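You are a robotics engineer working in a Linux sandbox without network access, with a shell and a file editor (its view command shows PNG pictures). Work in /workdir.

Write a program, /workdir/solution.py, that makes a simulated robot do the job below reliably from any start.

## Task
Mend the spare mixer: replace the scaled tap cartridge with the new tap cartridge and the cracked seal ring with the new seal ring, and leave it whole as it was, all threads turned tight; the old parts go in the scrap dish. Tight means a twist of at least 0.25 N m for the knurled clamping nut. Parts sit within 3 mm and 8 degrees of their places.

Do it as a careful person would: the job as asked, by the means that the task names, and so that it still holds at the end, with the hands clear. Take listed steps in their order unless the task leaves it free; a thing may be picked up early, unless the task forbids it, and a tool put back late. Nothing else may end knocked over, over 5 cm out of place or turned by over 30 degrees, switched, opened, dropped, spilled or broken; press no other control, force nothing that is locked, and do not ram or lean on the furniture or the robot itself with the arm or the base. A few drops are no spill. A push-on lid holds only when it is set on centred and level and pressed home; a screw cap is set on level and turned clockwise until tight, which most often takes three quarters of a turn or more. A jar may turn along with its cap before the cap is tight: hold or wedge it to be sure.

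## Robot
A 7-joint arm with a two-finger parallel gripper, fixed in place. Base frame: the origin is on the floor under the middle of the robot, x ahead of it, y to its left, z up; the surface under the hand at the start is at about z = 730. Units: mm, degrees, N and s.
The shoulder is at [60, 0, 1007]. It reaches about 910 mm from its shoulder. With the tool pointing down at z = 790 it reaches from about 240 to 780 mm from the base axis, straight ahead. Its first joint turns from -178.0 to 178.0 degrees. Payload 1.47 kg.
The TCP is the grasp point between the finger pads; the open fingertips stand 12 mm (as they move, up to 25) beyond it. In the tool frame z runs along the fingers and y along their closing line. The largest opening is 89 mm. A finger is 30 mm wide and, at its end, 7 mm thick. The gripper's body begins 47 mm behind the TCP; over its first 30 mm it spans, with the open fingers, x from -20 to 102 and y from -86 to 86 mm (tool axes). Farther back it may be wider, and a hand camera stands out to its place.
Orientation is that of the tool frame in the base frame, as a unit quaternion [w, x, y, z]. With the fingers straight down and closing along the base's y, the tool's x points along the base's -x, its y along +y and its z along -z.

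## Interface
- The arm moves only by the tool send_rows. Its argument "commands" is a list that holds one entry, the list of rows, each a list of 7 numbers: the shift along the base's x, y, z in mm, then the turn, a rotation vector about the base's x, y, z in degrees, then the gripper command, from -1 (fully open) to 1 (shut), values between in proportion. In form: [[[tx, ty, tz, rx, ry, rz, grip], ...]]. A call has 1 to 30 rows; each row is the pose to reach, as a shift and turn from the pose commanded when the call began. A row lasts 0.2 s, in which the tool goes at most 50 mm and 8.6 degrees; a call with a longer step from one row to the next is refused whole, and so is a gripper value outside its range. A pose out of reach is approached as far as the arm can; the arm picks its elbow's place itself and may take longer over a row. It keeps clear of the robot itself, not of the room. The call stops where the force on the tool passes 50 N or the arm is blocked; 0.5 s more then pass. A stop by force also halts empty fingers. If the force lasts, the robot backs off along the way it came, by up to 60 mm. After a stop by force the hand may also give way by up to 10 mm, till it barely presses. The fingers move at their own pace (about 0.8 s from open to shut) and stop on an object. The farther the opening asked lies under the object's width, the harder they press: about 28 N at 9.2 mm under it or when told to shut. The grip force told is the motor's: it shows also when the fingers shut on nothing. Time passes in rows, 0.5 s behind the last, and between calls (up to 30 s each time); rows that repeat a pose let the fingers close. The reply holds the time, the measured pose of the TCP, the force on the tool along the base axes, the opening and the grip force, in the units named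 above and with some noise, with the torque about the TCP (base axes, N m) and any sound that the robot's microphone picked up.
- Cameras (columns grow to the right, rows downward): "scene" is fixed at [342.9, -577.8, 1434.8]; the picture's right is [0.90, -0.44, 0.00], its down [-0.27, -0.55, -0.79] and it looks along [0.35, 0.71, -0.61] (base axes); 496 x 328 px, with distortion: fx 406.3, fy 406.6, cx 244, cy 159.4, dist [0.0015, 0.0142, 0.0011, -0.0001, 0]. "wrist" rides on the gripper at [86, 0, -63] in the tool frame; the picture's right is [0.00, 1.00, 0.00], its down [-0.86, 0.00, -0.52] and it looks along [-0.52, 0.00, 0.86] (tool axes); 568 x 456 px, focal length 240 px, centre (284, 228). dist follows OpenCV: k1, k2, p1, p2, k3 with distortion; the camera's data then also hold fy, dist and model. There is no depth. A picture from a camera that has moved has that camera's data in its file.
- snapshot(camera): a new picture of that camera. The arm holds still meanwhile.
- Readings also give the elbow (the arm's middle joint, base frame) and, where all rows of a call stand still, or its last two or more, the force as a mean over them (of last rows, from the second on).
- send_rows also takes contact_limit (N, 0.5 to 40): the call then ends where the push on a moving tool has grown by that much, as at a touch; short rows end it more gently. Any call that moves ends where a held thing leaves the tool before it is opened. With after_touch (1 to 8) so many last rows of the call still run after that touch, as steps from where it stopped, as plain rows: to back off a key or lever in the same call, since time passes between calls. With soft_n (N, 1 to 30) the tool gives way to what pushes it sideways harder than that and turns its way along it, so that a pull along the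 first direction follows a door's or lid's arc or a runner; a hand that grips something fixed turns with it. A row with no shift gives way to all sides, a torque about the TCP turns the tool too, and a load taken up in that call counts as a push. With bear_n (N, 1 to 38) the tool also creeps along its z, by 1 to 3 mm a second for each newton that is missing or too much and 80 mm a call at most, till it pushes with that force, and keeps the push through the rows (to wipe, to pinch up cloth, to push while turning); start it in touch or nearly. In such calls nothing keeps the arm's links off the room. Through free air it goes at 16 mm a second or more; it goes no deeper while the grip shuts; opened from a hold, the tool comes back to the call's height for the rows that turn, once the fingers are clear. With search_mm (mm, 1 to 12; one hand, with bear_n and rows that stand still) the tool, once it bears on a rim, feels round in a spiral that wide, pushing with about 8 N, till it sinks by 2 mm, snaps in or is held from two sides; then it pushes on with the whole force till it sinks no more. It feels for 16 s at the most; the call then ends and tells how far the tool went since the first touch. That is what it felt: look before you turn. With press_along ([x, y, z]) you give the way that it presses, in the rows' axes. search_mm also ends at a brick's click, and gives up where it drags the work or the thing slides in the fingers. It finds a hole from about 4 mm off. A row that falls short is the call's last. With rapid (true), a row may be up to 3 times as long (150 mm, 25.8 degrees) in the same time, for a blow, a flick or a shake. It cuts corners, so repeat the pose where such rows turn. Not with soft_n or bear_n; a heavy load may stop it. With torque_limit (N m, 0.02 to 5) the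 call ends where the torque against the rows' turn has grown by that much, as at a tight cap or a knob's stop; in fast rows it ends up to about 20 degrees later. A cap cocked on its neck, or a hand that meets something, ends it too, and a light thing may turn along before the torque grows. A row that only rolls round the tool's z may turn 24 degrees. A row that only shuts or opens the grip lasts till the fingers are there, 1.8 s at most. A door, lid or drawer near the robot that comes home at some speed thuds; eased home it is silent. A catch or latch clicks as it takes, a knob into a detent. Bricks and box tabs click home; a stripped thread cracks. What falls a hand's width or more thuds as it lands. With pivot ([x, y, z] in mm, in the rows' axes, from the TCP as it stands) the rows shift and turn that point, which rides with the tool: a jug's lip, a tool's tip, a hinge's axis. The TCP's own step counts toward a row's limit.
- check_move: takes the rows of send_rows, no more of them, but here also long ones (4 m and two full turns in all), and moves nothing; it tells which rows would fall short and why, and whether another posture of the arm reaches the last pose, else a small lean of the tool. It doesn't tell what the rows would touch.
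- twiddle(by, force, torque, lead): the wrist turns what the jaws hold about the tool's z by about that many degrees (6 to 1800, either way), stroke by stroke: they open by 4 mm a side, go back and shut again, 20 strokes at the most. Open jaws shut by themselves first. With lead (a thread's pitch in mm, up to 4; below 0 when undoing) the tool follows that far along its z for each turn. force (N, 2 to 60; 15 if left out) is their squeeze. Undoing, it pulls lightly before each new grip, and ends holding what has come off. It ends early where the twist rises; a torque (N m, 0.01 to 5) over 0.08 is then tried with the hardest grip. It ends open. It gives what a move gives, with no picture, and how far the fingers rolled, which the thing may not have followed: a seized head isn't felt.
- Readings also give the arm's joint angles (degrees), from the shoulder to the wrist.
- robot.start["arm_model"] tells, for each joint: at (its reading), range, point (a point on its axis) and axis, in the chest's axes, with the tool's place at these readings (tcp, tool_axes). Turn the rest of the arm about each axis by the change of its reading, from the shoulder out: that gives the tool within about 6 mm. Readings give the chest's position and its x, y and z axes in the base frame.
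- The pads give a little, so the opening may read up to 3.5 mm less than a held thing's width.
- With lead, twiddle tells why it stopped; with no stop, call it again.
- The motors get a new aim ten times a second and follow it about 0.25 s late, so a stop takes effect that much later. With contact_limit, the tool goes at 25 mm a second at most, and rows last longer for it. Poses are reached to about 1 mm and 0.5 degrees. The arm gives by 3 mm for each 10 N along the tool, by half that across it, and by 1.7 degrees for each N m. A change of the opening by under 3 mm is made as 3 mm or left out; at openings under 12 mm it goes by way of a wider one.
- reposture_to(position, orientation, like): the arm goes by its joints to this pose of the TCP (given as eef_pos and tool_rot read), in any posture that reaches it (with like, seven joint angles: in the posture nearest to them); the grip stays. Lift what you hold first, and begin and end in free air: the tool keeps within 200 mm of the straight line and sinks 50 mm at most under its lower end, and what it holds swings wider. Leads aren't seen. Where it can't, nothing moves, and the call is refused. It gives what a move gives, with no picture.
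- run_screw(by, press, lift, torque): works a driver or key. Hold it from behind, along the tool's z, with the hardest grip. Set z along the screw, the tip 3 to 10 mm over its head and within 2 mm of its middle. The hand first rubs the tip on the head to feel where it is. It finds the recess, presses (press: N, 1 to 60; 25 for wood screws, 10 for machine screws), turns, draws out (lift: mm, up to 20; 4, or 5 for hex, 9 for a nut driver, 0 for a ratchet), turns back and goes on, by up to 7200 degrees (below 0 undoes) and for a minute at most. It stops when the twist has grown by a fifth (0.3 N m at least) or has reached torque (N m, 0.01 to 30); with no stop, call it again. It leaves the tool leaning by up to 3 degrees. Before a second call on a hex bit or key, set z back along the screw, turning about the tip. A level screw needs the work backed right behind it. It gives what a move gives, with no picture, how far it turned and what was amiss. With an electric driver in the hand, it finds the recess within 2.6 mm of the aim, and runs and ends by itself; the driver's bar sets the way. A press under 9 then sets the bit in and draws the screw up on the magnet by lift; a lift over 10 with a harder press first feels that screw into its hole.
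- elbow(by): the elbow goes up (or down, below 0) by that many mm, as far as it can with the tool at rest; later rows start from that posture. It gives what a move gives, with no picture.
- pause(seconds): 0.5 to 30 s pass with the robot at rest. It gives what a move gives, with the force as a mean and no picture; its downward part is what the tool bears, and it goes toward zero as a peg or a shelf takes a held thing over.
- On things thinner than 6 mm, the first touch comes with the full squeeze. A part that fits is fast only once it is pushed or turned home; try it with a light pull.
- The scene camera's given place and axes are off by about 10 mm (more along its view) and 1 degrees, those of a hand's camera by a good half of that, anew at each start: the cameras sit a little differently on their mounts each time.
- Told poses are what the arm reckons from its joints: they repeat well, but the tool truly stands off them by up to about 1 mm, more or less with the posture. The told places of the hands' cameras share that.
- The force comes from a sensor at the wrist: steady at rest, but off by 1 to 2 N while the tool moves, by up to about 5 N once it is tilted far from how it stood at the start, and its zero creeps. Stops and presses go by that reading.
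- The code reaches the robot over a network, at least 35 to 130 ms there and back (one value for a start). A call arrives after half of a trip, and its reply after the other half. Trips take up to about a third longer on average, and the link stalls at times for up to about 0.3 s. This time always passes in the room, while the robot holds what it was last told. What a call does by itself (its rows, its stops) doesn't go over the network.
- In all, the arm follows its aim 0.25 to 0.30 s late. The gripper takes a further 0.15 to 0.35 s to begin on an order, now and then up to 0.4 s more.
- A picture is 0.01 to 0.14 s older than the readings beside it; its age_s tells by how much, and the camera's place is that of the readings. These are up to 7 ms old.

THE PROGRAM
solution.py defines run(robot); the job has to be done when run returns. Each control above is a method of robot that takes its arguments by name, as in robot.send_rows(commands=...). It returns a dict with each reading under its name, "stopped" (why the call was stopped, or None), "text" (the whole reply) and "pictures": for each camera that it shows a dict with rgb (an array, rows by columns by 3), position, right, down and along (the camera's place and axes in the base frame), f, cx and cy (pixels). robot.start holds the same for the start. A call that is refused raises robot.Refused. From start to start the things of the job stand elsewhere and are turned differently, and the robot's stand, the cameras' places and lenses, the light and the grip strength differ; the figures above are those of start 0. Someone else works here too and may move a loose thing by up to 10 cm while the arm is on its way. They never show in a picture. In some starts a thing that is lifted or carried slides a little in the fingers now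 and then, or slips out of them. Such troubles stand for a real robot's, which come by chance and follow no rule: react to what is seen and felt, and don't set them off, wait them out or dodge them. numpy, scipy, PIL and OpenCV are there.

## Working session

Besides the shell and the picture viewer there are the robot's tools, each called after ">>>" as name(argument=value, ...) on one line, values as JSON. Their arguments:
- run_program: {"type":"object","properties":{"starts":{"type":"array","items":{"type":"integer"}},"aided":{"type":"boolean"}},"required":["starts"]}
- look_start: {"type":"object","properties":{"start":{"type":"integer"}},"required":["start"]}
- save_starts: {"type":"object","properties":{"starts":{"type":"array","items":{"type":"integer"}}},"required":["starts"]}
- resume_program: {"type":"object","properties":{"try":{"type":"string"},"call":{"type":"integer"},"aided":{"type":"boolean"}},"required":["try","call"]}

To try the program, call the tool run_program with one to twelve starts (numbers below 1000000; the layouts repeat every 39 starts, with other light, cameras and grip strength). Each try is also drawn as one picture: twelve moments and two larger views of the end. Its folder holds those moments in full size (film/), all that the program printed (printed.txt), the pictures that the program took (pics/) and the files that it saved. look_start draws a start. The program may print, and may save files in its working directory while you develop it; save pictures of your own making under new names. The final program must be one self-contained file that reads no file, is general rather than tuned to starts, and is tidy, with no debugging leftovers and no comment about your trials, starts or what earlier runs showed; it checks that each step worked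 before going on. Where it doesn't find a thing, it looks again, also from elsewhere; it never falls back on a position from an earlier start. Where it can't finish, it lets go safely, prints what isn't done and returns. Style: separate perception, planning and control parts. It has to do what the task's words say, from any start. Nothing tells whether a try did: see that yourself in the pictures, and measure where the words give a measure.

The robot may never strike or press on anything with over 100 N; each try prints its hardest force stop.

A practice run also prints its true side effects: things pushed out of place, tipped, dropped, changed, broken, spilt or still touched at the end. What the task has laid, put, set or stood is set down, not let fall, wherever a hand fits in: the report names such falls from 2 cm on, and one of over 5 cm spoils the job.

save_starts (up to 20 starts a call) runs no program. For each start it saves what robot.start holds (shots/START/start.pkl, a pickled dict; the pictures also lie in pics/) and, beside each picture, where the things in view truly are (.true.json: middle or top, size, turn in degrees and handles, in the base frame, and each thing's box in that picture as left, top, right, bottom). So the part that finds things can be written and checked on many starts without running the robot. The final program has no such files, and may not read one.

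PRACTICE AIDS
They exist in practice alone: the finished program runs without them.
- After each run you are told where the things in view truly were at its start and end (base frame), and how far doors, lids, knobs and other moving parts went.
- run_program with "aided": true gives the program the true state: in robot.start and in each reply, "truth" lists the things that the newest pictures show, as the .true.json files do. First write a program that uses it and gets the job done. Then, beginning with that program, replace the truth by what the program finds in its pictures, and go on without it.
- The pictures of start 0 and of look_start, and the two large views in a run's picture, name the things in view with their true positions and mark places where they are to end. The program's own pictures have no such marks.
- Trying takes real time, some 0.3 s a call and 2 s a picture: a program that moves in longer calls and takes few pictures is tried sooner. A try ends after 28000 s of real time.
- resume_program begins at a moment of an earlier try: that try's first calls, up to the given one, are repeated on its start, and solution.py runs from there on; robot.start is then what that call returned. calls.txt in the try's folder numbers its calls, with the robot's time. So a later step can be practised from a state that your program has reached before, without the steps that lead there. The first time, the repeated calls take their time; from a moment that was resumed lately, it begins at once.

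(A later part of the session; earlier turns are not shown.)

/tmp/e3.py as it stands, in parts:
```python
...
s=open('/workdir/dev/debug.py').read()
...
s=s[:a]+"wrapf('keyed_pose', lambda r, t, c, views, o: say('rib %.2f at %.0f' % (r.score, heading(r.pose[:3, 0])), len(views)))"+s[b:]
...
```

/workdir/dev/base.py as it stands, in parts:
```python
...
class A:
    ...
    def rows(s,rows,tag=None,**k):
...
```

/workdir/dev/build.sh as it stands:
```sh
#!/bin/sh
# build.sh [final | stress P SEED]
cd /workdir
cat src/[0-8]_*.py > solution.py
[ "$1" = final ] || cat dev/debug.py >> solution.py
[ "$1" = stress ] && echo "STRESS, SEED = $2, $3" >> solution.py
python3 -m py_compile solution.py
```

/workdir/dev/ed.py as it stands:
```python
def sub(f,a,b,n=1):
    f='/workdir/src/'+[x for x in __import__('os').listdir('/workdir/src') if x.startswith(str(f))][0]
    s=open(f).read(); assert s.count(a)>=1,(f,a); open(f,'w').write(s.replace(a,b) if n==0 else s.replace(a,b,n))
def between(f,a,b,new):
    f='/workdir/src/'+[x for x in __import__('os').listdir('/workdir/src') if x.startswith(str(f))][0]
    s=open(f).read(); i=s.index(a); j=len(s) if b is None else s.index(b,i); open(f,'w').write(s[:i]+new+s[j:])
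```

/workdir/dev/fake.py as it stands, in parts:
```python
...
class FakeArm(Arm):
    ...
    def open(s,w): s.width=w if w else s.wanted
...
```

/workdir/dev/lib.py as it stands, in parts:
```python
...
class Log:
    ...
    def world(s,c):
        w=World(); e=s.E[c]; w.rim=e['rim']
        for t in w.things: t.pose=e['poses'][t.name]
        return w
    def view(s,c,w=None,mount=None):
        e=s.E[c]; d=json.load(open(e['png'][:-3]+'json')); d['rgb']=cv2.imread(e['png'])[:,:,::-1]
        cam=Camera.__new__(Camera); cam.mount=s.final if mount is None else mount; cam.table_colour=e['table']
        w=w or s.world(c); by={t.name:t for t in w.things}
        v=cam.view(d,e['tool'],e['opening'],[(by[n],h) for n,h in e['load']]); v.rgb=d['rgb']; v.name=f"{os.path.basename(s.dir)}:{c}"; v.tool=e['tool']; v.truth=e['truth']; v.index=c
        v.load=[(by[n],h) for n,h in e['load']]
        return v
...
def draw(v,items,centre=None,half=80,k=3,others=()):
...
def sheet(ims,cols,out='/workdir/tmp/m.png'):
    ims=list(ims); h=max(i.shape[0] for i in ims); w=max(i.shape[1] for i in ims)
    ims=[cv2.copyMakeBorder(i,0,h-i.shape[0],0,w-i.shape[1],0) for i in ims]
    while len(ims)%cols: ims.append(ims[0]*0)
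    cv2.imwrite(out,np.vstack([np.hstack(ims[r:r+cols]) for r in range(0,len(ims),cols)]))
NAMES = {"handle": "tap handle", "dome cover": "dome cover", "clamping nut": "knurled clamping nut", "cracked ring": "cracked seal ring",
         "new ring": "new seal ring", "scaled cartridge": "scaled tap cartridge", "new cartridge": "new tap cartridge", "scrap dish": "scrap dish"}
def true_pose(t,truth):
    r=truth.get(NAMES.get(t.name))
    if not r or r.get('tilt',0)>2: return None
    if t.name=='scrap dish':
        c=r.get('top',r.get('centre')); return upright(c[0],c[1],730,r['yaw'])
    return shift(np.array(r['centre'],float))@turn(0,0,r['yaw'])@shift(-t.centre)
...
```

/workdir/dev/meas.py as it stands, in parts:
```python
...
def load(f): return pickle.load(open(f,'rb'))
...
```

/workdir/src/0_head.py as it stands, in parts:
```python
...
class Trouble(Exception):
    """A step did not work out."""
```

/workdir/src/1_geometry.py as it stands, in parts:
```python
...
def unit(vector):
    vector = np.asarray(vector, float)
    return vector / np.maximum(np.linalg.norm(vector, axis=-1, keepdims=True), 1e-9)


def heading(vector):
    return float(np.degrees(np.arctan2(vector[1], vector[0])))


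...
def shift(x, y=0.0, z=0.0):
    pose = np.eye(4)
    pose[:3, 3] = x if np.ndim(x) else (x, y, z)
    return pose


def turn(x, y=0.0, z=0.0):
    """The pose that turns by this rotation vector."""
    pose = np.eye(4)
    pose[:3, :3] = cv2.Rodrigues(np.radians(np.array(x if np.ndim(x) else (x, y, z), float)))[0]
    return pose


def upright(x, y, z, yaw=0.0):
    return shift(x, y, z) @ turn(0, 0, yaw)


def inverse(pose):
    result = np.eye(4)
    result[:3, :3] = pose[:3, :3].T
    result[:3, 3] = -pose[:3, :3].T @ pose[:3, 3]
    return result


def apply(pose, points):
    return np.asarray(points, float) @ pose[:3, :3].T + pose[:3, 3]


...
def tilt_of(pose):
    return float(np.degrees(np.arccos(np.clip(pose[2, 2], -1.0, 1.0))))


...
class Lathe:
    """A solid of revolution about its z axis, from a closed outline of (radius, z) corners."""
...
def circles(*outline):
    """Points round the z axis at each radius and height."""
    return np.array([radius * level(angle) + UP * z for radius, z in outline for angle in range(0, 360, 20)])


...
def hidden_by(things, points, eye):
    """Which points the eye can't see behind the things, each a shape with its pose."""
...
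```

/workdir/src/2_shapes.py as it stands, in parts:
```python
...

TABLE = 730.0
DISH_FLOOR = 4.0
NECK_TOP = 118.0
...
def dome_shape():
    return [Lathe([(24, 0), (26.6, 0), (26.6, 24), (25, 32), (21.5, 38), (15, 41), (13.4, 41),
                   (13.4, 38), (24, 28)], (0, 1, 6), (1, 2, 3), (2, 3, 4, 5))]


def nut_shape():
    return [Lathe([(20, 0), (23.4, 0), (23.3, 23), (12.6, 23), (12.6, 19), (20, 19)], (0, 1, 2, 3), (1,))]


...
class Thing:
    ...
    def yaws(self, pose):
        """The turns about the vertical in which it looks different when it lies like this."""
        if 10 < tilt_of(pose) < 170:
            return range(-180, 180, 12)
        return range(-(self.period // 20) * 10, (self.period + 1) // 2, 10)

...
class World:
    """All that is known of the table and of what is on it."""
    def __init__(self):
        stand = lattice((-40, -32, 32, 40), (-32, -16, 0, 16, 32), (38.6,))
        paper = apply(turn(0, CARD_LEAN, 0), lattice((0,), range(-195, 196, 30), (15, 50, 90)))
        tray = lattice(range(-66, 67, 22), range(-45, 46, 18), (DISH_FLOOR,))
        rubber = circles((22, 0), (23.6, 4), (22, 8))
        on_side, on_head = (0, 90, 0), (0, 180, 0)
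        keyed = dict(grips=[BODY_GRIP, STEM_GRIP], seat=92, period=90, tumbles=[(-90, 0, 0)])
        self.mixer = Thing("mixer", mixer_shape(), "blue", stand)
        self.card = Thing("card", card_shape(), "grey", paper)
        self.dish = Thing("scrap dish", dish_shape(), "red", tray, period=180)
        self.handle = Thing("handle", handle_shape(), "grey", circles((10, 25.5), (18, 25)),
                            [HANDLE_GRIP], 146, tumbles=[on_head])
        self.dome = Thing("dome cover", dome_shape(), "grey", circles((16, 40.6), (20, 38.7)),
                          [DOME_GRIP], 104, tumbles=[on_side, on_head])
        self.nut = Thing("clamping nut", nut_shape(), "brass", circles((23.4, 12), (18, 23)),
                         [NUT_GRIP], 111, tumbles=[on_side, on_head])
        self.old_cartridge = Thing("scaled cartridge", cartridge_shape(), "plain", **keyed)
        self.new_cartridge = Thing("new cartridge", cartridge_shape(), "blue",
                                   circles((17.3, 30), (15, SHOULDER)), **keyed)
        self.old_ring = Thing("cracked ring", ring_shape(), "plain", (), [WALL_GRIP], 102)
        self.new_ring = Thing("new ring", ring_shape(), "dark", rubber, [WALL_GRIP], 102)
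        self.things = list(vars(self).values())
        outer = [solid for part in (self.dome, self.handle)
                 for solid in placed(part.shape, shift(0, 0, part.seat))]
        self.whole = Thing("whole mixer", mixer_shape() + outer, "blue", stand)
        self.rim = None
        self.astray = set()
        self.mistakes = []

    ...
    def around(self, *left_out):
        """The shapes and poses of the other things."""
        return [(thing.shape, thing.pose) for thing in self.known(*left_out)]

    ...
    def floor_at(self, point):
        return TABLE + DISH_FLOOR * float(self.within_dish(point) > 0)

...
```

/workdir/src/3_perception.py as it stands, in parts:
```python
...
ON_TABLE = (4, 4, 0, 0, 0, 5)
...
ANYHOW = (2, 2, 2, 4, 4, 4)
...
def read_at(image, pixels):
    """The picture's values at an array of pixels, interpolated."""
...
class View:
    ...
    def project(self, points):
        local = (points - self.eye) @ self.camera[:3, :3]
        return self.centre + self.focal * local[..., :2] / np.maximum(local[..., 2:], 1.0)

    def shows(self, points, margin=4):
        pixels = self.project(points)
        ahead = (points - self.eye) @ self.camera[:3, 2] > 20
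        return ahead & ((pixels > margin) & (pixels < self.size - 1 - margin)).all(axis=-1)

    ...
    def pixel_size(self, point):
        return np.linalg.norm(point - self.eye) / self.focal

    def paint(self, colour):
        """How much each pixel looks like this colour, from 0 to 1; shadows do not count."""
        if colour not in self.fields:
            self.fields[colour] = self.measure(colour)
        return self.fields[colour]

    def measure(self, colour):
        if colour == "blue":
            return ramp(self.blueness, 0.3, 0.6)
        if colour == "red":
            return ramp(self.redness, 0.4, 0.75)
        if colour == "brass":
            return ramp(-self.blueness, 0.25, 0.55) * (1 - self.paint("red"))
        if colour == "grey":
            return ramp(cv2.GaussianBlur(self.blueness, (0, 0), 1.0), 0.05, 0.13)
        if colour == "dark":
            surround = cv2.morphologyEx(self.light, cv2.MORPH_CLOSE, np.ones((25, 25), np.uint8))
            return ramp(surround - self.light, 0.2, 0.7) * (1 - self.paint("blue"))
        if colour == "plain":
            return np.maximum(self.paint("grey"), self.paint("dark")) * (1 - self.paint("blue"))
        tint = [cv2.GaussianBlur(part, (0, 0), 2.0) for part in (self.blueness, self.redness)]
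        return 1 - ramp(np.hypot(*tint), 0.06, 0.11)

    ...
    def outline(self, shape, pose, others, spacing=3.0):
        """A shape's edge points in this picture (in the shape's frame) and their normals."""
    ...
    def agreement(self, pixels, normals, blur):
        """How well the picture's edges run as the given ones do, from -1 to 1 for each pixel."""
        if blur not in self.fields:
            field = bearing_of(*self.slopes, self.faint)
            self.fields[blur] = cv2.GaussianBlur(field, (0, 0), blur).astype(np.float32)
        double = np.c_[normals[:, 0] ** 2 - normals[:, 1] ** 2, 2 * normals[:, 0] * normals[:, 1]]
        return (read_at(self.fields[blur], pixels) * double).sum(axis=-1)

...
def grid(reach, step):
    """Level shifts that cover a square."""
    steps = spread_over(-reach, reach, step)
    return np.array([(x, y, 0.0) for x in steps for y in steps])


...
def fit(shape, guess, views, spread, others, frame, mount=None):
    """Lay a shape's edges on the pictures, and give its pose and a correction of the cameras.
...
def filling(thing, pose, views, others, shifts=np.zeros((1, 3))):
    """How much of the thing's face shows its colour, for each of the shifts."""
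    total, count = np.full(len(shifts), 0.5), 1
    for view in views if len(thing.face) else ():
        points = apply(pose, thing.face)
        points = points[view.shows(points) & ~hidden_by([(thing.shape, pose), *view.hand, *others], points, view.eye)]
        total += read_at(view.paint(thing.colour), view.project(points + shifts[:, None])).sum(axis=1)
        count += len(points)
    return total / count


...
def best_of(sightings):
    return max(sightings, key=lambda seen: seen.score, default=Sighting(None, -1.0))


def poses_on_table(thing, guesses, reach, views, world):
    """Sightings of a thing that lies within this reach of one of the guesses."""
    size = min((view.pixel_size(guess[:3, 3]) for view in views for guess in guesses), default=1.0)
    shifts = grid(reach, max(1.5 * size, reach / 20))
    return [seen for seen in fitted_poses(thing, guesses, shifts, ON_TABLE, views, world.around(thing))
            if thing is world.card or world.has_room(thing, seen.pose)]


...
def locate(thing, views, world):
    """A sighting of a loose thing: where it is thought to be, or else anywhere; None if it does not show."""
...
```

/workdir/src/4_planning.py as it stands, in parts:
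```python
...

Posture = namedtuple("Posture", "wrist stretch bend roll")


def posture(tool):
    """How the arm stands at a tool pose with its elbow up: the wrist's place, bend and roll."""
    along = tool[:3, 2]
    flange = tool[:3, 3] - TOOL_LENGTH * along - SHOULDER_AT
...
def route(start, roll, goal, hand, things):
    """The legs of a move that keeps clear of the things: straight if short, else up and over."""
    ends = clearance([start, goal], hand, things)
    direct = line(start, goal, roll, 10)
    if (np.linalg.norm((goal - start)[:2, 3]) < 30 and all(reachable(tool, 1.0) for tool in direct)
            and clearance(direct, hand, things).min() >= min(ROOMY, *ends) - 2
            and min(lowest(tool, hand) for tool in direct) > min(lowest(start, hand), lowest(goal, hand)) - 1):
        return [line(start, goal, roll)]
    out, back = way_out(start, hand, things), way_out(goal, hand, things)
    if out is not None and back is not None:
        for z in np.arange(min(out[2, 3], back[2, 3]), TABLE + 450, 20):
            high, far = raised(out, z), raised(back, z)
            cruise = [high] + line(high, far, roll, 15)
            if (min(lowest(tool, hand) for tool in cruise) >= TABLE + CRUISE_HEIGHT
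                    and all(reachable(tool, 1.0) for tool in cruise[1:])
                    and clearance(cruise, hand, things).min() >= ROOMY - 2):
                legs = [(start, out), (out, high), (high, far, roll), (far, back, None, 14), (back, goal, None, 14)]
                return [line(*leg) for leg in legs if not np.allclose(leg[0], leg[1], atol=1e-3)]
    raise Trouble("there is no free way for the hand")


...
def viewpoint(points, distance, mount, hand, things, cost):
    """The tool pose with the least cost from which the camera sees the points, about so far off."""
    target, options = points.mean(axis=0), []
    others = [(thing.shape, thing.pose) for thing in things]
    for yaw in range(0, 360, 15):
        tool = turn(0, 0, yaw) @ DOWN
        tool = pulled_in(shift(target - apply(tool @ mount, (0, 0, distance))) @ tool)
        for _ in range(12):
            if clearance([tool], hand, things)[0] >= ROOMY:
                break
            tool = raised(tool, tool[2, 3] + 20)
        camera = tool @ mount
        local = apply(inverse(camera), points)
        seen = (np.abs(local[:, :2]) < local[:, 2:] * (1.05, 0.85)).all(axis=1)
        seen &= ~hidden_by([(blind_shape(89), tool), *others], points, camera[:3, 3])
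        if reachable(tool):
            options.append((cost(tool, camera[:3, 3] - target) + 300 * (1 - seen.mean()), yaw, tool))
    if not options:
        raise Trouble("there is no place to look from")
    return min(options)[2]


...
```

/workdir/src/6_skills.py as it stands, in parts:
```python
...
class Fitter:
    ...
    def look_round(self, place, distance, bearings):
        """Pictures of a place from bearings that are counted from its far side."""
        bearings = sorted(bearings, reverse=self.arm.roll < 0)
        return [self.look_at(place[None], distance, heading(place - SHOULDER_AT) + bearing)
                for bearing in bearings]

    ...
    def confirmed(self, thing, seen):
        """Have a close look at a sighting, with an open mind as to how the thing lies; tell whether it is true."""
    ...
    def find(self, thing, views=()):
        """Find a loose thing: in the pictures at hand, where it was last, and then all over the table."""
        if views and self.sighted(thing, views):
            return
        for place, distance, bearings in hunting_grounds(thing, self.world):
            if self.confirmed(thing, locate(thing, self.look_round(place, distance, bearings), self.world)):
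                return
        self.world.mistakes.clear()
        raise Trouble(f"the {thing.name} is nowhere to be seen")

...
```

View /workdir/tmp/m.png

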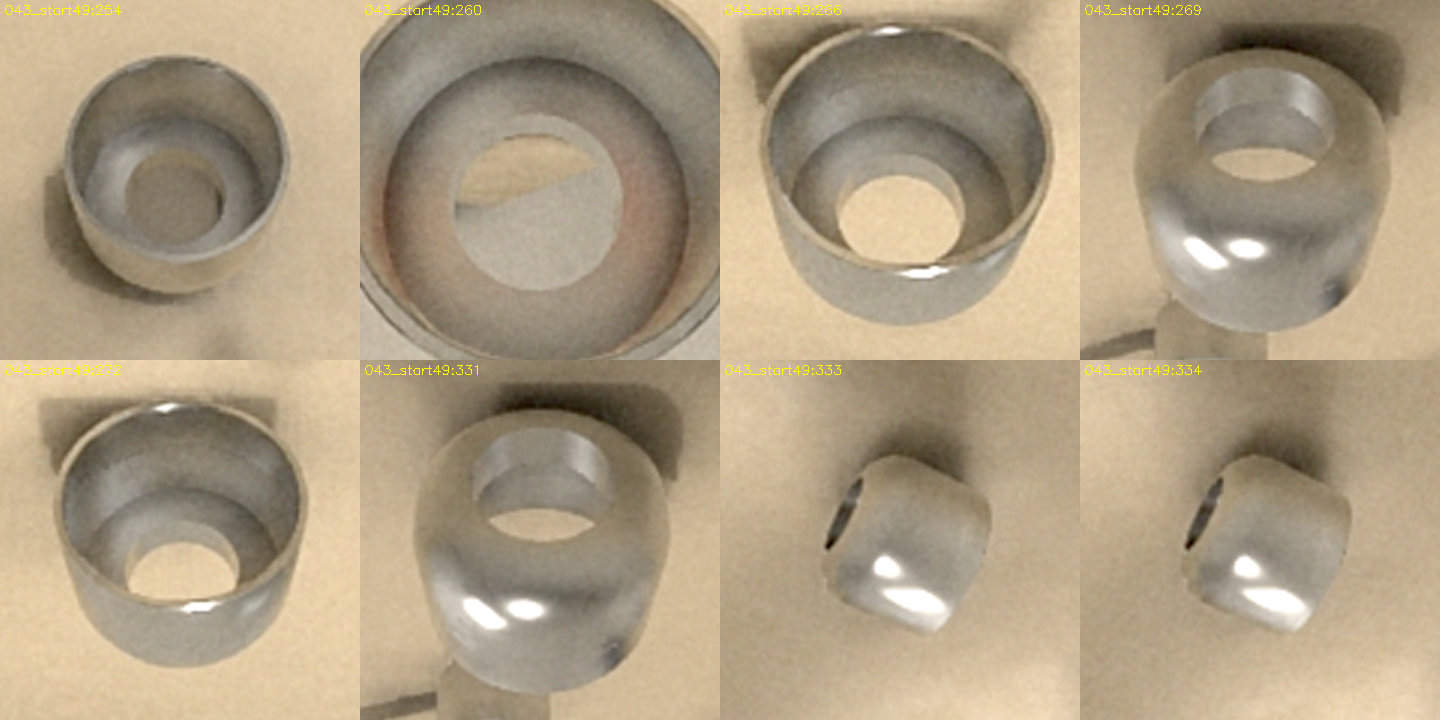

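```bash
cd /workdir && cat > /tmp/v.py <<'E'
exec(open('/workdir/dev/lib.py').read())
L=Log('043_start49'); ims=[]
w=L.world(269); P=w.dome.pose; print(P, apply(P,w.dome.centre))
for c in (266,269,272):
    v=L.view(c); ims.append(draw(v,[(w.dome.shape,P)],apply(P,w.dome.centre),60,4.5))
w=L.world(254); P=w.dome.pose
v=L.view(254); P=fit(w.dome.shape,P,[v],ON_TABLE,[],P)[0]; ims.append(draw(v,[(w.dome.shape,P)],apply(P,w.dome.centre),45,6))
for c,e in L.E.items():
    if c>600 and e['poses']['dome cover'] is not None and 'dome cover' in e['truth'] and e['truth']['dome cover']['centre'][2]<760 and e['truth']['dome cover']['tilt']<3: k=c
v=L.view(k); P=true_pose(w.dome,v.truth); P=fit(w.dome.shape,P,[v],ON_TABLE,[],P)[0]; ims.append(draw(v,[(w.dome.shape,P)],apply(P,w.dome.centre),45,6))
v=L.view(260); ims.append(draw(v,[(w.dome.shape,v.tool@v.load[0][1])],apply(v.tool@v.load[0][1],w.dome.centre),90,3))
sheet(ims,3)
print(L.E[269]['truth']['dome cover'])
E
python3 /tmp/v.py
```

```text
[[  0.    -0.86  -0.5  522.75]
 [ -0.    -0.5    0.86 215.17]
 [ -1.     0.    -0.   756.6 ]
 [  0.     0.     0.     1.  ]] [512.4  232.87 756.6 ]
{'name': 'dome cover', 'centre': [513.0, 232.0, 757.0], 'size': [53.0, 53.0, 41.0], 'yaw': -150.0, 'tilt': 90, 'foot_top_z': [720.0, 794.0]}
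```

View /workdir/tmp/m.png

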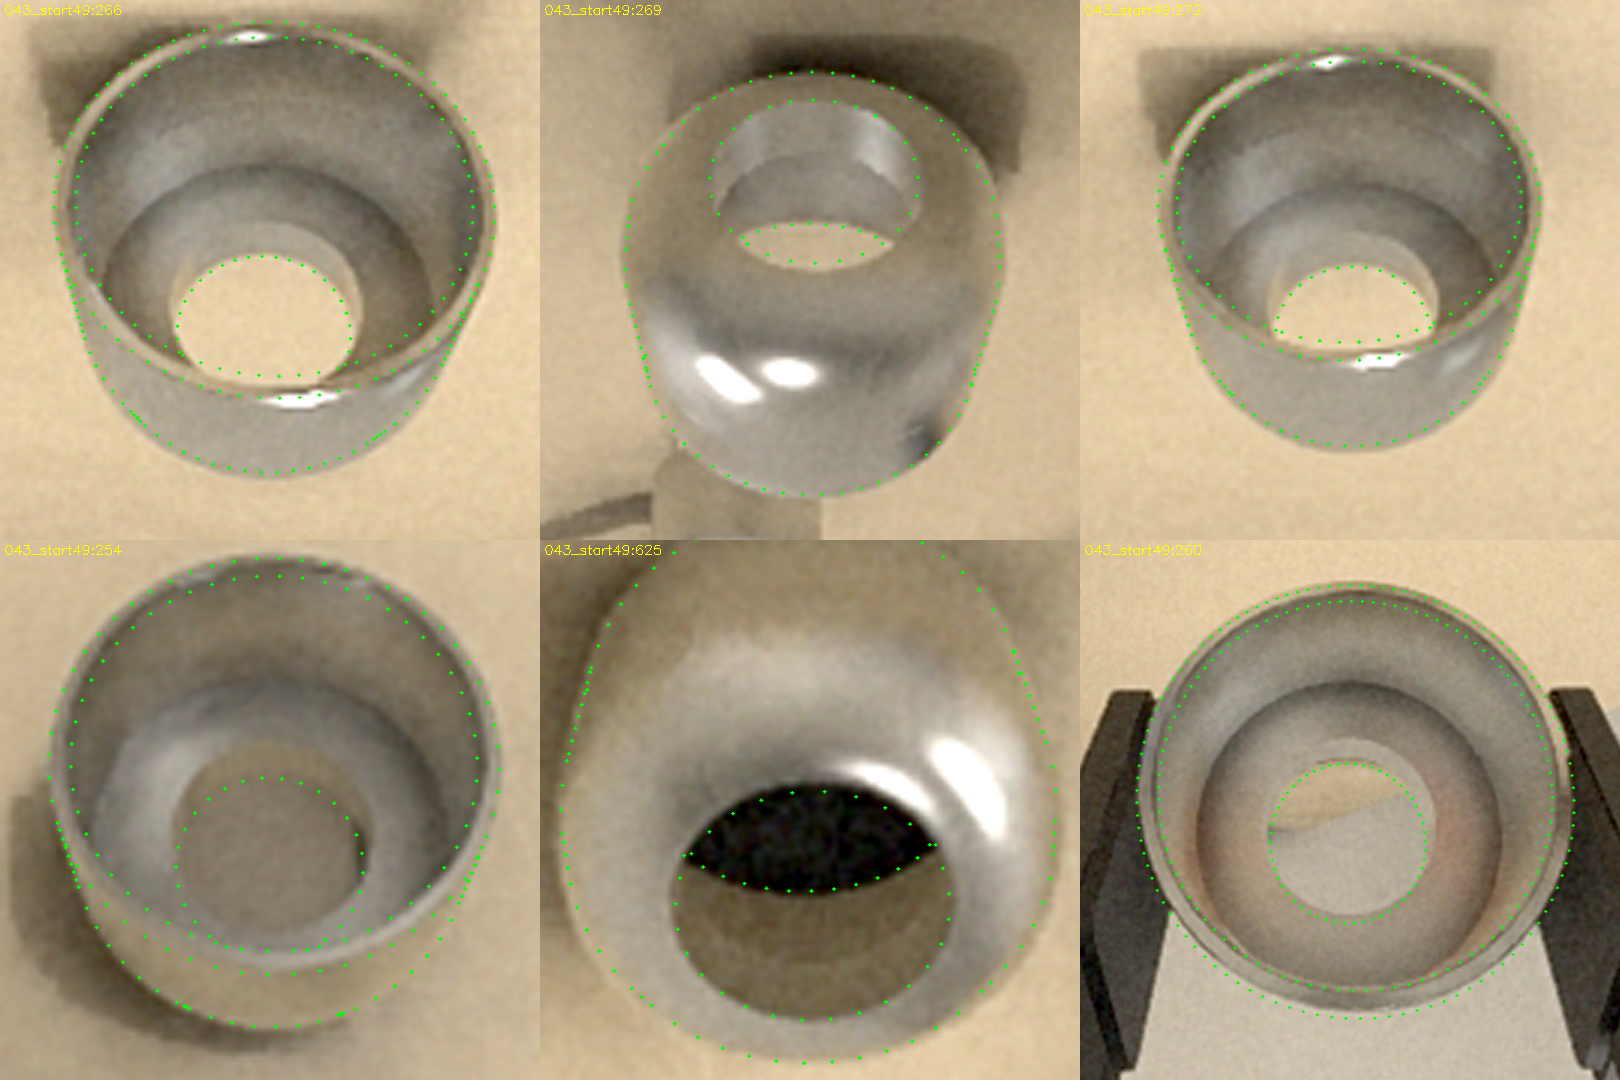

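```bash
cd /workdir && cat > /tmp/v.py <<'E'
exec(open('/workdir/dev/lib.py').read())
L=Log('043_start49'); w=L.world(269); D=w.dome
sh=[Lathe([(24.9, 0), (26.6, 0), (26.6, 24), (25, 32), (21.5, 38), (15, 41), (13.4, 41),(13.4, 32), (24, 30)], (0, 1, 6), (1, 2, 3), (2, 3, 4, 5))]
P=D.pose; vs=[L.view(c) for c in (266,269,272)]; P=fit(sh,P,vs,ANYHOW,[],P)[0]; print(apply(P,D.centre),tilt_of(P))
items=[(v,P) for v in vs]
v=L.view(254); Q=L.world(254).dome.pose; Q=fit(sh,Q,[v],ANYHOW,[],Q)[0]; items.append((v,Q))
v=L.view(260); Q=v.tool@v.load[0][1]; Q=fit(sh,Q,[v],ANYHOW,[],Q)[0]; items.append((v,Q))
R=np.arange(10,27.1,0.2); Z=np.arange(-2,44,0.25); M=np.zeros((len(Z),len(R))); N=M.copy()
a=np.radians(np.arange(0,360,5))
tube=[Lathe([(25.3,0),(26.6,0),(26.6,20),(25.3,20)])]
for v,Q in items:
  for i,z in enumerate(Z):
    for j,r in enumerate(R):
        p=apply(Q,np.c_[r*np.cos(a),r*np.sin(a),0*a+z]); t=np.c_[-np.sin(a),np.cos(a),0*a]@Q[:3,:3].T
        eye=apply(inverse(Q),v.eye); loc=apply(inverse(Q),p)
        if eye[2]<0: s=loc[:,2]/(loc[:,2]-eye[2]); ok=np.hypot(*(loc+(eye-loc)*s[:,None])[:,:2].T)<24.3+3*(z<1)
        else: s=(41-loc[:,2])/(eye[2]-loc[:,2]); ok=np.hypot(*(loc+(eye-loc)*s[:,None])[:,:2].T)<13+3*(z>40)
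        if ok.sum()<3: continue
        u=v.project(p[ok]); d=unit(v.project(p[ok]+.2*t[ok])-u); n=d[:,::-1]*(1,-1)
        g=np.sqrt(sum(((read_at(v.slopes[0],u)*n[:,:1]+read_at(v.slopes[1],u)*n[:,1:])**2).T)); M[i,j]+=np.sqrt(g).sum(); N[i,j]+=ok.sum()
M/=N+30
pk=np.argwhere((M==cv2.dilate(M,np.ones((9,7),np.uint8))))
for i,j in sorted(pk.tolist(),key=lambda k:-M[k[0],k[1]])[:12]: print('r %.1f z %.1f  %.3f n %d'%(R[j],Z[i],M[i,j],N[i,j]))
cv2.imwrite('tmp/m.png',cv2.resize((M[::-1]/M.max()*255).astype(np.uint8),None,fx=4,fy=5))
E
python3 /tmp/v.py
```

```text
[512.38 233.   757.32] 88.86633758664304
r 26.4 z -0.5  0.294 n 301
r 25.0 z -0.5  0.293 n 301
r 13.8 z 29.5  0.238 n 274
r 13.4 z 37.5  0.216 n 250
r 14.0 z 40.5  0.210 n 274
r 24.0 z 28.0  0.195 n 177
r 17.0 z 16.8  0.164 n 291
r 21.2 z 31.2  0.162 n 197
r 15.2 z 13.8  0.161 n 308
r 16.0 z 20.0  0.161 n 284
r 20.8 z 21.5  0.160 n 227
r 18.4 z 24.5  0.160 n 239
```

```bash
cd /workdir && python3 - <<'E'
exec(open('/workdir/dev/ed.py').read())
between(2,'def dome_shape','def nut_shape','''def dome_shape():
    return [Lathe([(25, 0), (26.6, 0), (26.6, 24), (25, 32), (21.5, 38), (15, 41), (13.5, 41),
                   (13.5, 30), (23.5, 29), (23.5, 5)], (0, 1, 6, 7), (1, 2, 3), (2, 3, 4, 5))]


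''')
E
cat > /tmp/v.py <<'E'
exec(open('/workdir/dev/lib.py').read())
ims=[]
for run in ('042_start45','042_start77'):
    L=Log(run); n=0
    for c,e in L.E.items():
        t=e['truth'].get('knurled clamping nut')
        if t and t['tilt']>170:
            v=L.view(c); N=World().nut; P=shift(np.array(t['centre'],float))@turn(0,180,0)@shift(-N.centre)
            if v.pixel_size(P[:3,3])<0.9 and v.shows(P[None,:3,3],40)[0] and n<3 and c%2==0:
                P=fit(N.shape,P,[v],ON_TABLE,[],P)[0]; n+=1
                ims.append(draw(v,[(N.shape,P)],apply(P,N.centre),45,5))
sheet(ims,3)
E
python3 /tmp/v.py; cat dev/bench.py
```

```text
# bench.py runs... : locate benchmark on logged views
exec(open('/workdir/dev/lib.py').read())
exec(os.environ.get('PRE',''))
rng=np.random.default_rng(0); res={}
only=os.environ.get('ONLY')
for d in [d for r in sys.argv[1:] for d in sorted(glob.glob(f'/workdir/runs/{r}_*'))]:
    L=Log(os.path.basename(d)); cs=list(L.E)[3:]
    for c in cs[::int(os.environ.get('STEP',3))]:
        w=L.world(c); v=L.view(c,w); held=[t.name for t,h in v.load]
        exec(os.environ.get('POST',''))
        tp={t:true_pose(t,v.truth) for t in w.things}
        for t,p in tp.items():
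            if p is not None and t.name not in held: t.pose=p
        for t,p in tp.items():
            if p is None or t.name in held or t is w.old_ring or p[2,3]>740 or (only and only not in t.name): continue
            o=w.around(t); pts=t.points[::5]
            vis=(v.shows(pts)&~hidden_by([*v.hand,*o],pts,v.eye)).mean(); dist=np.linalg.norm(t.middle-v.eye)
            if vis<0.8 or dist>400: continue
            t.pose=shift(*rng.normal(0,2.5,2),0)@p@turn(0,0,rng.normal(0,5 if t.period!=90 else 20))
            g=[turned_about(t.pose,t.middle,(0,0,y)) for y in t.yaws(t.pose) if abs(y)<=40]
            q,s=best_of(poses_on_table(t,g,8,[v],w)); t.pose=None; q=p if q is None else q
            e=np.linalg.norm(apply(q,t.centre)-apply(p,t.centre)); ye=0 if t.round else abs((heading(q[:3,0])-heading(p[:3,0])+45)%90-45)
            sf=ef=fs=np.nan
            if os.environ.get('FAR'):
                f,sf=search_table(t,[v],w); ef=99 if f is None else np.linalg.norm(apply(f,t.centre)-apply(p,t.centre))
                big=Thing('x',[Block(t.skin.min(0)-8,t.skin.max(0)+8)],''); big.pose=p; w.things.append(big)
                fs=search_table(t,[v],w)[1]; w.things.pop()
            t.pose=p; res.setdefault(t.name,[]).append((dist,s,e,ye,sf,ef,fs,v.name))
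for n,r in res.items():
    a=np.array([x[:7] for x in r],float)
    for lo,hi in ((0,220),(220,400)):
        b=a[(a[:,0]>=lo)&(a[:,0]<hi)]
        if len(b): print(f"{n:17s} <{hi} n={len(b):3d} score",np.percentile(b[:,1],(0,10,50)),'err',np.percentile(b[:,2],(50,90,100)),'yaw',np.percentile(b[:,3],(90,100)).round(0),'far ok %.2f'%np.mean(b[:,5]<5),'false',np.percentile(b[:,6],(90,100)))
    print('    worst',[(x[7][4:],round(x[1],2),round(x[2],1)) for x in sorted(r,key=lambda x:x[1]-0.03*x[2])[:3]],[(x[7][4:],round(x[6],2)) for x in sorted(r,key=lambda x:-x[6])[:1]])
```

View /workdir/tmp/m.png

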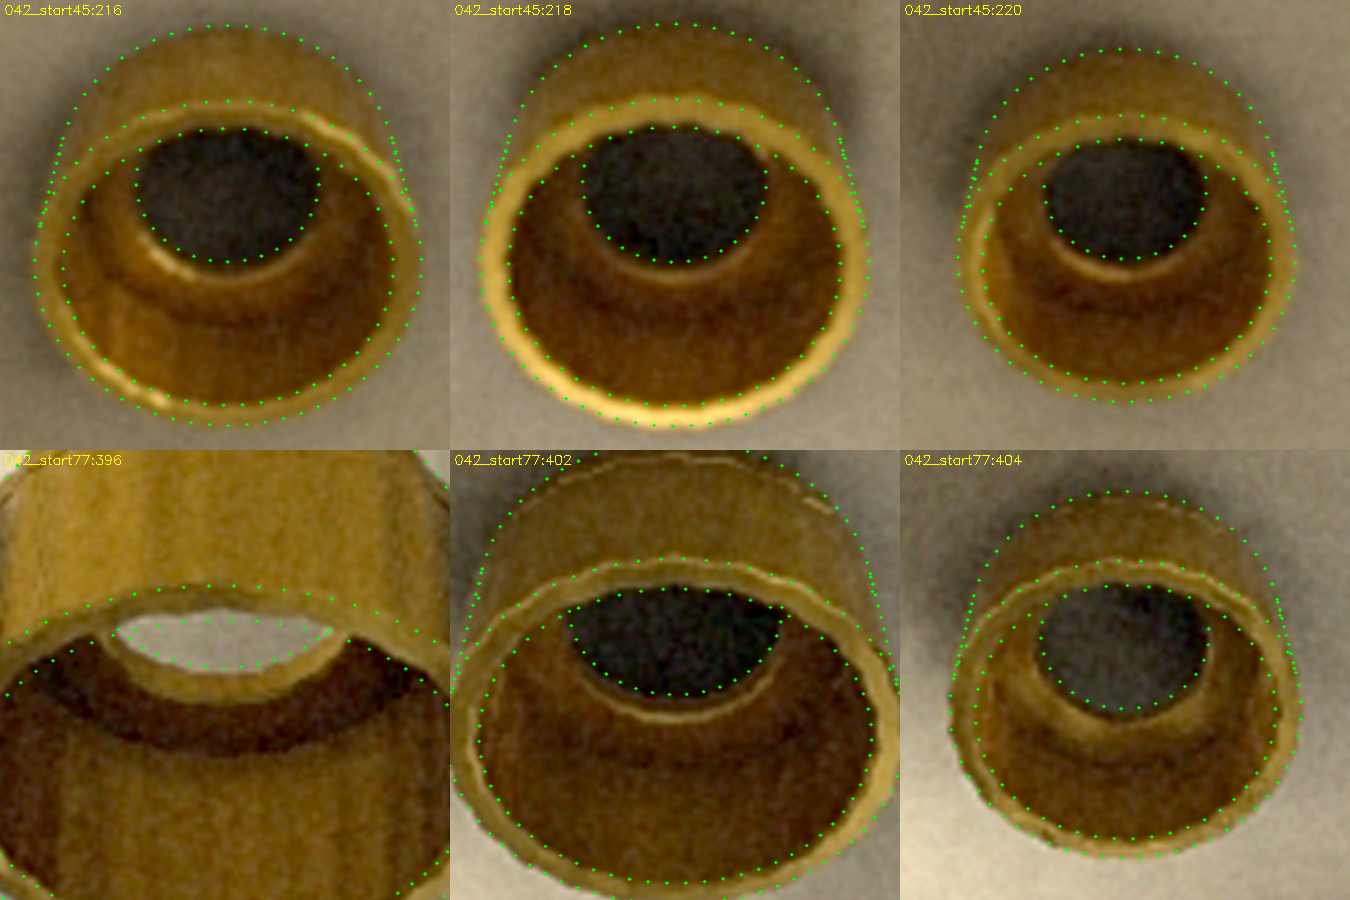

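```bash
cd /workdir && cat > dev/bench2.py <<'E'
# bench2.py NAME runs... : global search on logged single views; true vs. other ways of lying
exec(open('/workdir/dev/lib.py').read())
exec(os.environ.get('PRE',''))
name=sys.argv[1]; rows=[]
for d in [d for r in sys.argv[2:] for d in sorted(glob.glob(f'/workdir/runs/{r}*'))]:
    L=Log(os.path.basename(d)); seen={}
    for c in list(L.E)[3:]:
        e=L.E[c]; tr=e['truth'].get(NAMES[name])
        if not tr or tr['centre'][2]>770 or name in [n for n,h in e['load']]: continue
        w=L.world(c); t=[x for x in w.things if x.name==name][0]; C=np.array(tr['centre'],float); cam=e['tool']@L.final
        if np.linalg.norm(C-cam[:3,3])>300: continue
        key=(round(tr['tilt']/90),round(heading(cam[:3,3]-C)/40),round(C[0]/30))
        if key in seen: continue
        v=L.view(c,w); t.pose=None
        pts=C+grid(15,15)
        if not (v.shows(pts,15)&~hidden_by([*v.hand,*w.around(t)],pts,v.eye)).all(): continue
        seen[key]=1; sc=[]
        for rest in (t.standing,*t.tumbled):
            s=best_of(poses_on_table(t,[upright(C[0]+6,C[1]-5,w.floor_at(C),y)@rest for y in t.yaws(rest)],22,[v],w))
            sc.append((s.score,0 if s.pose is None else np.linalg.norm(apply(s.pose,t.centre)-C),tilt_of(rest)))
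        i=int(np.argmin([abs(x[2]-tr['tilt']) for x in sc])); f=max(x[0] for j,x in enumerate(sc) if j!=i)
        rows.append((sc[i][2],sc[i][0],sc[i][1],f,v.name))
for k in (0,90,180):
    r=[x for x in rows if abs(x[0]-k)<5]
    if r:
        a=np.array([x[1:4] for x in r]); print(k,'n',len(r),'score',np.percentile(a[:,0],(0,10,50)),'err',np.percentile(a[:,1],(50,90,100)),'margin',np.percentile(a[:,0]-a[:,2],(0,10,50)))
        print('   ',[(x[4][4:],*np.round(x[1:4],2)) for x in sorted(r,key=lambda x:x[1]-x[3]-0.03*x[2])[:4]])
E
python3 dev/bench2.py "dome cover" 043 041 > /tmp/a.txt &
sleep 3
python3 - <<'E'
exec(open('/workdir/dev/ed.py').read())
sub(2,'(12.6, 19), (20, 19)], (0, 1, 2, 3), (1,))]','(12.6, 20), (20, 20)], (0, 1, 2, 3, 4), (1,))]')
sub(2,'circles((16, 40.6), (20, 38.7)),','circles((16, 40.6), (20, 38.7), (26.6, 20), (26.6, 8), (23.4, 8)),')
sub(3,'''    """How much of the thing's face shows its colour, for each of the shifts."""
    total, count = np.full(len(shifts), 0.5), 1
    for view in views if len(thing.face) else ():
        points = apply(pose, thing.face)
        points = points[view.shows(points) & ~hidden_by([(thing.shape, pose), *view.hand, *others], points, view.eye)]
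''','''    """How much of the upper part of the thing's face shows its colour, for each of the shifts.

    Lower down, a shiny thing mirrors the table.
    """
    total, count = np.full(len(shifts), 0.5), 1
    for view in views if len(thing.face) else ():
        points = apply(pose, thing.face)
        points = points[points[:, 2] > np.percentile(points[:, 2], 65) - 3]
        points = points[view.shows(points) & ~hidden_by([(thing.shape, pose), *view.hand, *others], points, view.eye)]
''')
E
python3 dev/bench2.py "dome cover" 043 041 > /tmp/b.txt; wait; cat /tmp/a.txt /tmp/b.txt
```

```text
0 n 35 score [0.27 0.29 0.37] err [0.81 1.52 1.79] margin [-0.03  0.08  0.16]
    [('start70:140', 0.28, 0.93, 0.31), ('start65:144', 0.33, 1.64, 0.24), ('start70:137', 0.35, 0.75, 0.28), ('start64:226', 0.27, 0.61, 0.19)]
90 n 9 score [0.21 0.21 0.27] err [ 1.37 13.16 13.24] margin [0.03 0.03 0.05]
    [('start49:606', 0.25, 13.24, 0.21), ('start49:269', 0.26, 13.14, 0.21), ('start49:546', 0.27, 6.82, 0.22), ('start49:608', 0.21, 1.57, 0.15)]
180 n 4 score [0.44 0.44 0.47] err [1.51 1.66 1.7 ] margin [0.18 0.18 0.2 ]
    [('start49:42', 0.44, 1.57, 0.26), ('start49:254', 0.48, 1.7, 0.3), ('start49:46', 0.46, 1.43, 0.24), ('start49:589', 0.51, 1.44, 0.26)]
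0 n 35 score [0.27 0.29 0.37] err [0.81 1.52 1.79] margin [0.02 0.1  0.16]
    [('start64:226', 0.27, 0.61, 0.25), ('start65:144', 0.33, 1.64, 0.24), ('start70:140', 0.28, 0.93, 0.22), ('start77:134', 0.29, 0.81, 0.19)]
90 n 9 score [0.34 0.35 0.47] err [1.32 1.52 1.96] margin [0.16 0.2  0.26]
    [('start49:333', 0.34, 1.14, 0.18), ('start49:606', 0.44, 1.41, 0.21), ('start49:608', 0.35, 0.94, 0.14), ('start49:546', 0.48, 1.96, 0.22)]
180 n 4 score [0.29 0.29 0.3 ] err [1.51 1.66 1.69] margin [-0.01  0.01  0.05]
    [('start49:254', 0.29, 1.69, 0.3), ('start49:46', 0.29, 1.43, 0.24), ('start49:42', 0.32, 1.57, 0.26), ('start49:589', 0.51, 1.44, 0.26)]
```

```bash
cd /workdir && python3 - <<'E'
exec(open('/workdir/dev/ed.py').read())
sub(3,'''    """How much of the upper part of the thing's face shows its colour, for each of the shifts.

    Lower down, a shiny thing mirrors the table.
    """
''','''    """How much of the thing's face shows its colour, for each of the shifts."""
''')
sub(3,'''        points = points[points[:, 2] > np.percentile(points[:, 2], 65) - 3]
''','')
sub(2,'circles((16, 40.6), (20, 38.7), (26.6, 20), (26.6, 8), (23.4, 8)),','circles(*DOMEFACE),')
sub(2,'TABLE = 730.0','TABLE = 730.0\nDOMEFACE=eval(__import__("os").environ["DF"])')
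E
(DF='(16,40.6),(20,38.7),(26.6,20),(26.6,8),(18,29.3)' python3 dev/bench2.py "dome cover" 043 041 > /tmp/a.txt & DF='(20,38.7),(23.3,35),(26.6,20),(26.6,8),(18,29.3)' python3 dev/bench2.py "dome cover" 043 041 > /tmp/b.txt; wait; cat /tmp/a.txt /tmp/b.txt)
```

```text
0 n 35 score [0.27 0.29 0.37] err [0.81 1.52 1.79] margin [0.07 0.12 0.18]
    [('start65:144', 0.33, 1.64, 0.26), ('start70:140', 0.28, 0.93, 0.21), ('start77:134', 0.29, 0.81, 0.19), ('start64:226', 0.27, 0.61, 0.15)]
90 n 9 score [0.21 0.21 0.27] err [ 1.37  4.19 13.14] margin [0.03 0.04 0.07]
    [('start49:269', 0.26, 13.14, 0.21), ('start49:546', 0.27, 1.96, 0.22), ('start49:606', 0.25, 1.41, 0.21), ('start49:333', 0.21, 0.74, 0.18)]
180 n 4 score [0.25 0.27 0.4 ] err [1.51 1.66 1.7 ] margin [0.02 0.04 0.15]
    [('start49:42', 0.25, 1.57, 0.23), ('start49:46', 0.32, 1.43, 0.24), ('start49:254', 0.48, 1.7, 0.27), ('start49:589', 0.51, 1.44, 0.26)]
0 n 35 score [0.26 0.28 0.34] err [0.81 1.5  1.81] margin [0.07 0.09 0.14]
    [('start65:144', 0.28, 1.65, 0.2), ('start70:140', 0.28, 0.93, 0.21), ('start69:186', 0.27, 0.75, 0.2), ('start67:152', 0.3, 1.01, 0.22)]
90 n 9 score [0.28 0.29 0.4 ] err [1.32 1.52 1.96] margin [0.1  0.14 0.18]
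    [('start49:333', 0.28, 1.14, 0.18), ('start49:608', 0.29, 0.94, 0.14), ('start49:269', 0.36, 0.83, 0.21), ('start49:546', 0.4, 1.96, 0.22)]
180 n 4 score [0.19 0.22 0.39] err [1.51 1.66 1.7 ] margin [-0.05 -0.02  0.14]
    [('start49:42', 0.19, 1.57, 0.23), ('start49:46', 0.29, 1.43, 0.24), ('start49:254', 0.48, 1.7, 0.26), ('start49:589', 0.51, 1.44, 0.26)]
```

```bash
cd /workdir && python3 - <<'E'
exec(open('/workdir/dev/ed.py').read())
sub(3,'''        if colour == "dark":''','''        if colour == "chrome":
            return 2 * self.paint("grey") ** 2
        if colour == "dark":''')
sub(3,'''        """How much each pixel looks like this colour, from 0 to 1; shadows do not count."""''','''        """How much each pixel looks like this colour, from 0 to 1; shadows do not count.

        Chrome counts twice where it is grey, since half of it mirrors the table.
        """''')
sub(2,'dome_shape(), "grey",','dome_shape(), "chrome",')
E
(DF='(16,40.6),(20,38.7),(26.6,20),(26.6,8),(18,29.3)' python3 dev/bench2.py "dome cover" 043 041 > /tmp/a.txt & DF='(20,38.7),(26.6,14),(18,29.3)' python3 dev/bench2.py "dome cover" 043 041 > /tmp/b.txt; wait; cat /tmp/a.txt /tmp/b.txt)
```

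```text
0 n 35 score [0.27 0.29 0.37] err [0.81 1.52 1.79] margin [0.02 0.08 0.13]
    [('start64:226', 0.27, 0.61, 0.25), ('start70:140', 0.28, 0.93, 0.24), ('start65:144', 0.33, 1.64, 0.26), ('start64:43', 0.28, 0.61, 0.21)]
90 n 9 score [0.33 0.36 0.47] err [1.32 1.52 1.96] margin [0.15 0.2  0.26]
    [('start49:333', 0.33, 1.14, 0.18), ('start49:606', 0.44, 1.41, 0.21), ('start49:608', 0.37, 0.94, 0.15), ('start49:546', 0.48, 1.96, 0.22)]
180 n 4 score [0.44 0.44 0.47] err [1.51 1.66 1.7 ] margin [0.17 0.17 0.19]
    [('start49:254', 0.48, 1.7, 0.31), ('start49:42', 0.44, 1.57, 0.26), ('start49:46', 0.46, 1.43, 0.25), ('start49:589', 0.51, 1.44, 0.26)]
0 n 35 score [0.27 0.29 0.37] err [0.81 1.52 1.79] margin [-0.03  0.08  0.13]
    [('start70:140', 0.28, 0.93, 0.31), ('start65:144', 0.33, 1.64, 0.26), ('start70:137', 0.35, 0.75, 0.28), ('start64:226', 0.27, 0.61, 0.19)]
90 n 9 score [0.37 0.38 0.47] err [1.32 1.52 1.96] margin [0.2  0.21 0.26]
    [('start49:333', 0.38, 1.14, 0.18), ('start49:606', 0.44, 1.41, 0.21), ('start49:608', 0.37, 0.94, 0.15), ('start49:546', 0.48, 1.96, 0.22)]
180 n 4 score [0.44 0.44 0.47] err [1.51 1.66 1.7 ] margin [0.16 0.17 0.2 ]
    [('start49:254', 0.48, 1.7, 0.32), ('start49:42', 0.44, 1.57, 0.26), ('start49:46', 0.46, 1.43, 0.24), ('start49:589', 0.51, 1.44, 0.26)]
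```

```bash
cd /workdir && python3 - <<'E'
exec(open('/workdir/dev/ed.py').read())
sub(2,'TABLE = 730.0\nDOMEFACE=eval(__import__("os").environ["DF"])','TABLE = 730.0')
sub(2,'circles(*DOMEFACE),','shell,')
sub(2,'''        on_side, on_head =''','''        shell = circles((16, 40.6), (20, 38.7), (26.6, 20), (26.6, 8), (18, 29.3))
        on_side, on_head =''')
E
for n in "dome cover" "handle" "clamping nut" "new cartridge" "scaled cartridge" "new ring" "cracked ring" "scrap dish"; do echo -n "$n: "; grep -h "locate $n" runs/03[89]_*/trace.txt runs/04[0-2]_*/trace.txt | grep -v -e BADEST -e none| grep "truth yaw" | grep -E "tilt (0|1)( |$)" | sed -E 's/.*\] ([0-9.]+)(\/[-0-9.\/]+)? \[.*\|.*/\1/' | python3 -c "
import sys,numpy as np
a=[]
for l in sys.stdin:
    try: a.append(float(l))
    except: pass
print(len(a),np.percentile(a,(0,2,10,50,90)).round(2))"; done
cat > /tmp/v.py <<'E'
exec(open('/workdir/dev/lib.py').read())
ims=[]
for run,c in (('041_start64',226),('041_start70',140),('041_start65',144),('041_start64',43),('043_start77',134),('041_start69',186)):
    L=Log(run); v=L.view(c); D=World().dome; P=true_pose(D,v.truth); P=fit(D.shape,P,[v],ON_TABLE,[],P)[0]
    h=int(34/v.pixel_size(P[:3,3])); k=220/h
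    im=draw(v,[],apply(P,D.centre),h,k); x0,y0=np.round(v.project(apply(P,D.centre))).astype(int)-h
    pts,N=v.outline(D.shape,P,[],3); u=v.project(apply(P,pts)); a=v.agreement(u,N,0.5)
    for p,s in zip(u,a): cv2.circle(im,tuple(np.round((p-[x0,y0])*k).astype(int)),2,(0,255,0) if s>0.4 else (0,255,255) if s>0.15 else (0,0,255),-1)
    ims.append(im)
sheet(ims,3)
E
python3 /tmp/v.py
```

```text
dome cover: 83 [0.   0.17 0.28 0.38 0.43]
handle: 85 [0.   0.31 0.35 0.41 0.49]
clamping nut: 84 [0.   0.28 0.47 0.56 0.61]
new cartridge: 263 [0.   0.36 0.39 0.45 0.51]
scaled cartridge: 189 [0.24 0.25 0.29 0.35 0.4 ]
new ring: 88 [0.   0.4  0.48 0.53 0.58]
cracked ring: 116 [0.31 0.38 0.41 0.46 0.5 ]
scrap dish: 135 [0.37 0.38 0.43 0.49 0.53]
```

View /workdir/tmp/m.png

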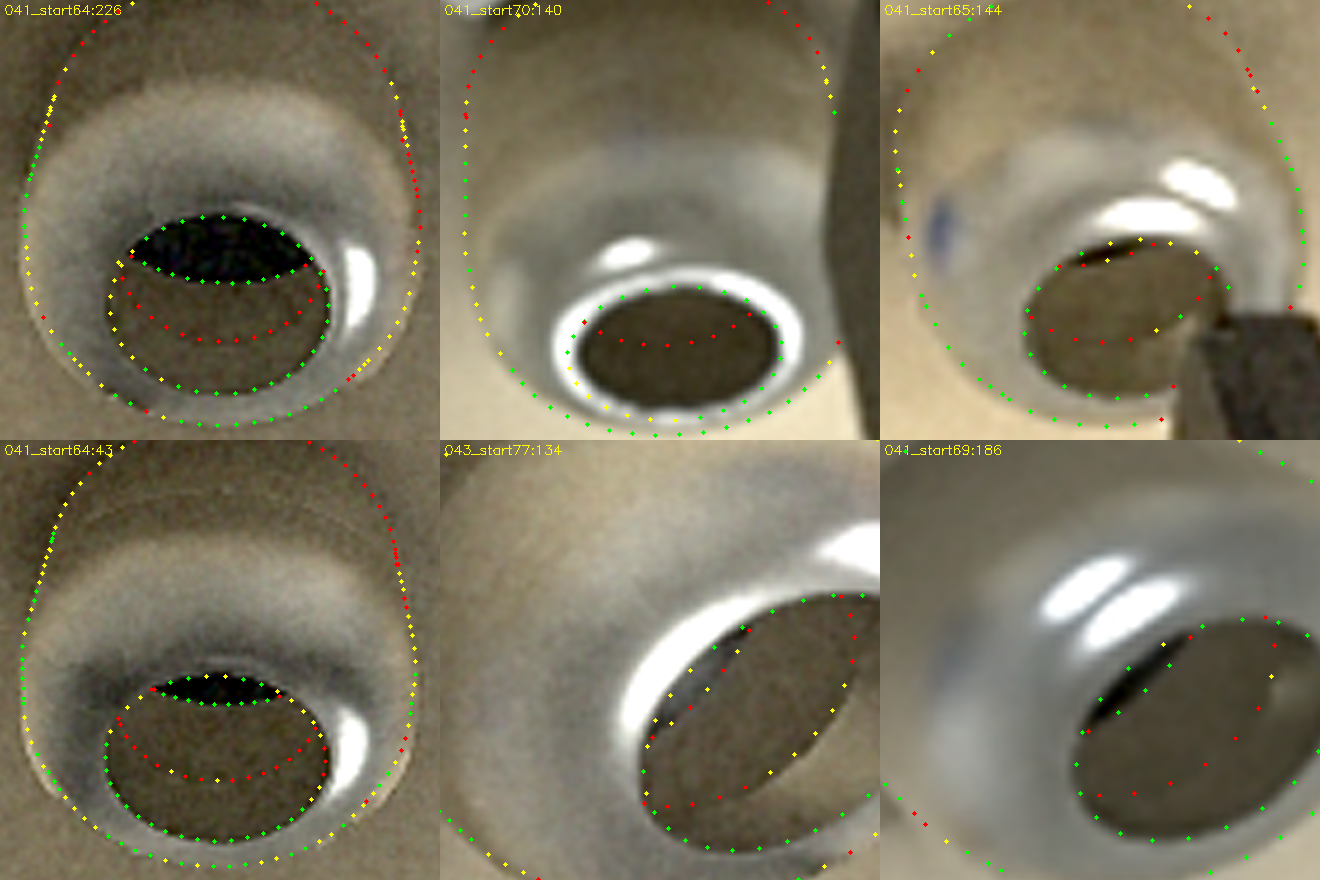

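```bash
cd /workdir && python3 - <<'E'
exec(open('/workdir/dev/ed.py').read())
sub(4,'''Posture = namedtuple("Posture", "wrist stretch bend roll")
''','''Posture = namedtuple("Posture", "wrist stretch bend roll")


class NoWay(Trouble):
    """No move was found that does what is wanted."""
''')
sub(4,'raise Trouble("there is no free way for the hand")','raise NoWay("there is no free way for the hand")',0)
sub(4,'raise Trouble("there is no place to look from")','raise NoWay("there is no place to look from")')
sub(6,'''            if self.confirmed(thing, locate(thing, self.look_round(place, distance, bearings), self.world)):
                return
''','''            with contextlib.suppress(NoWay):
                if self.confirmed(thing, locate(thing, self.look_round(place, distance, bearings), self.world)):
                    return
''')
E
dev/build.sh stress 0.12 1
```

```text
(no output)
```

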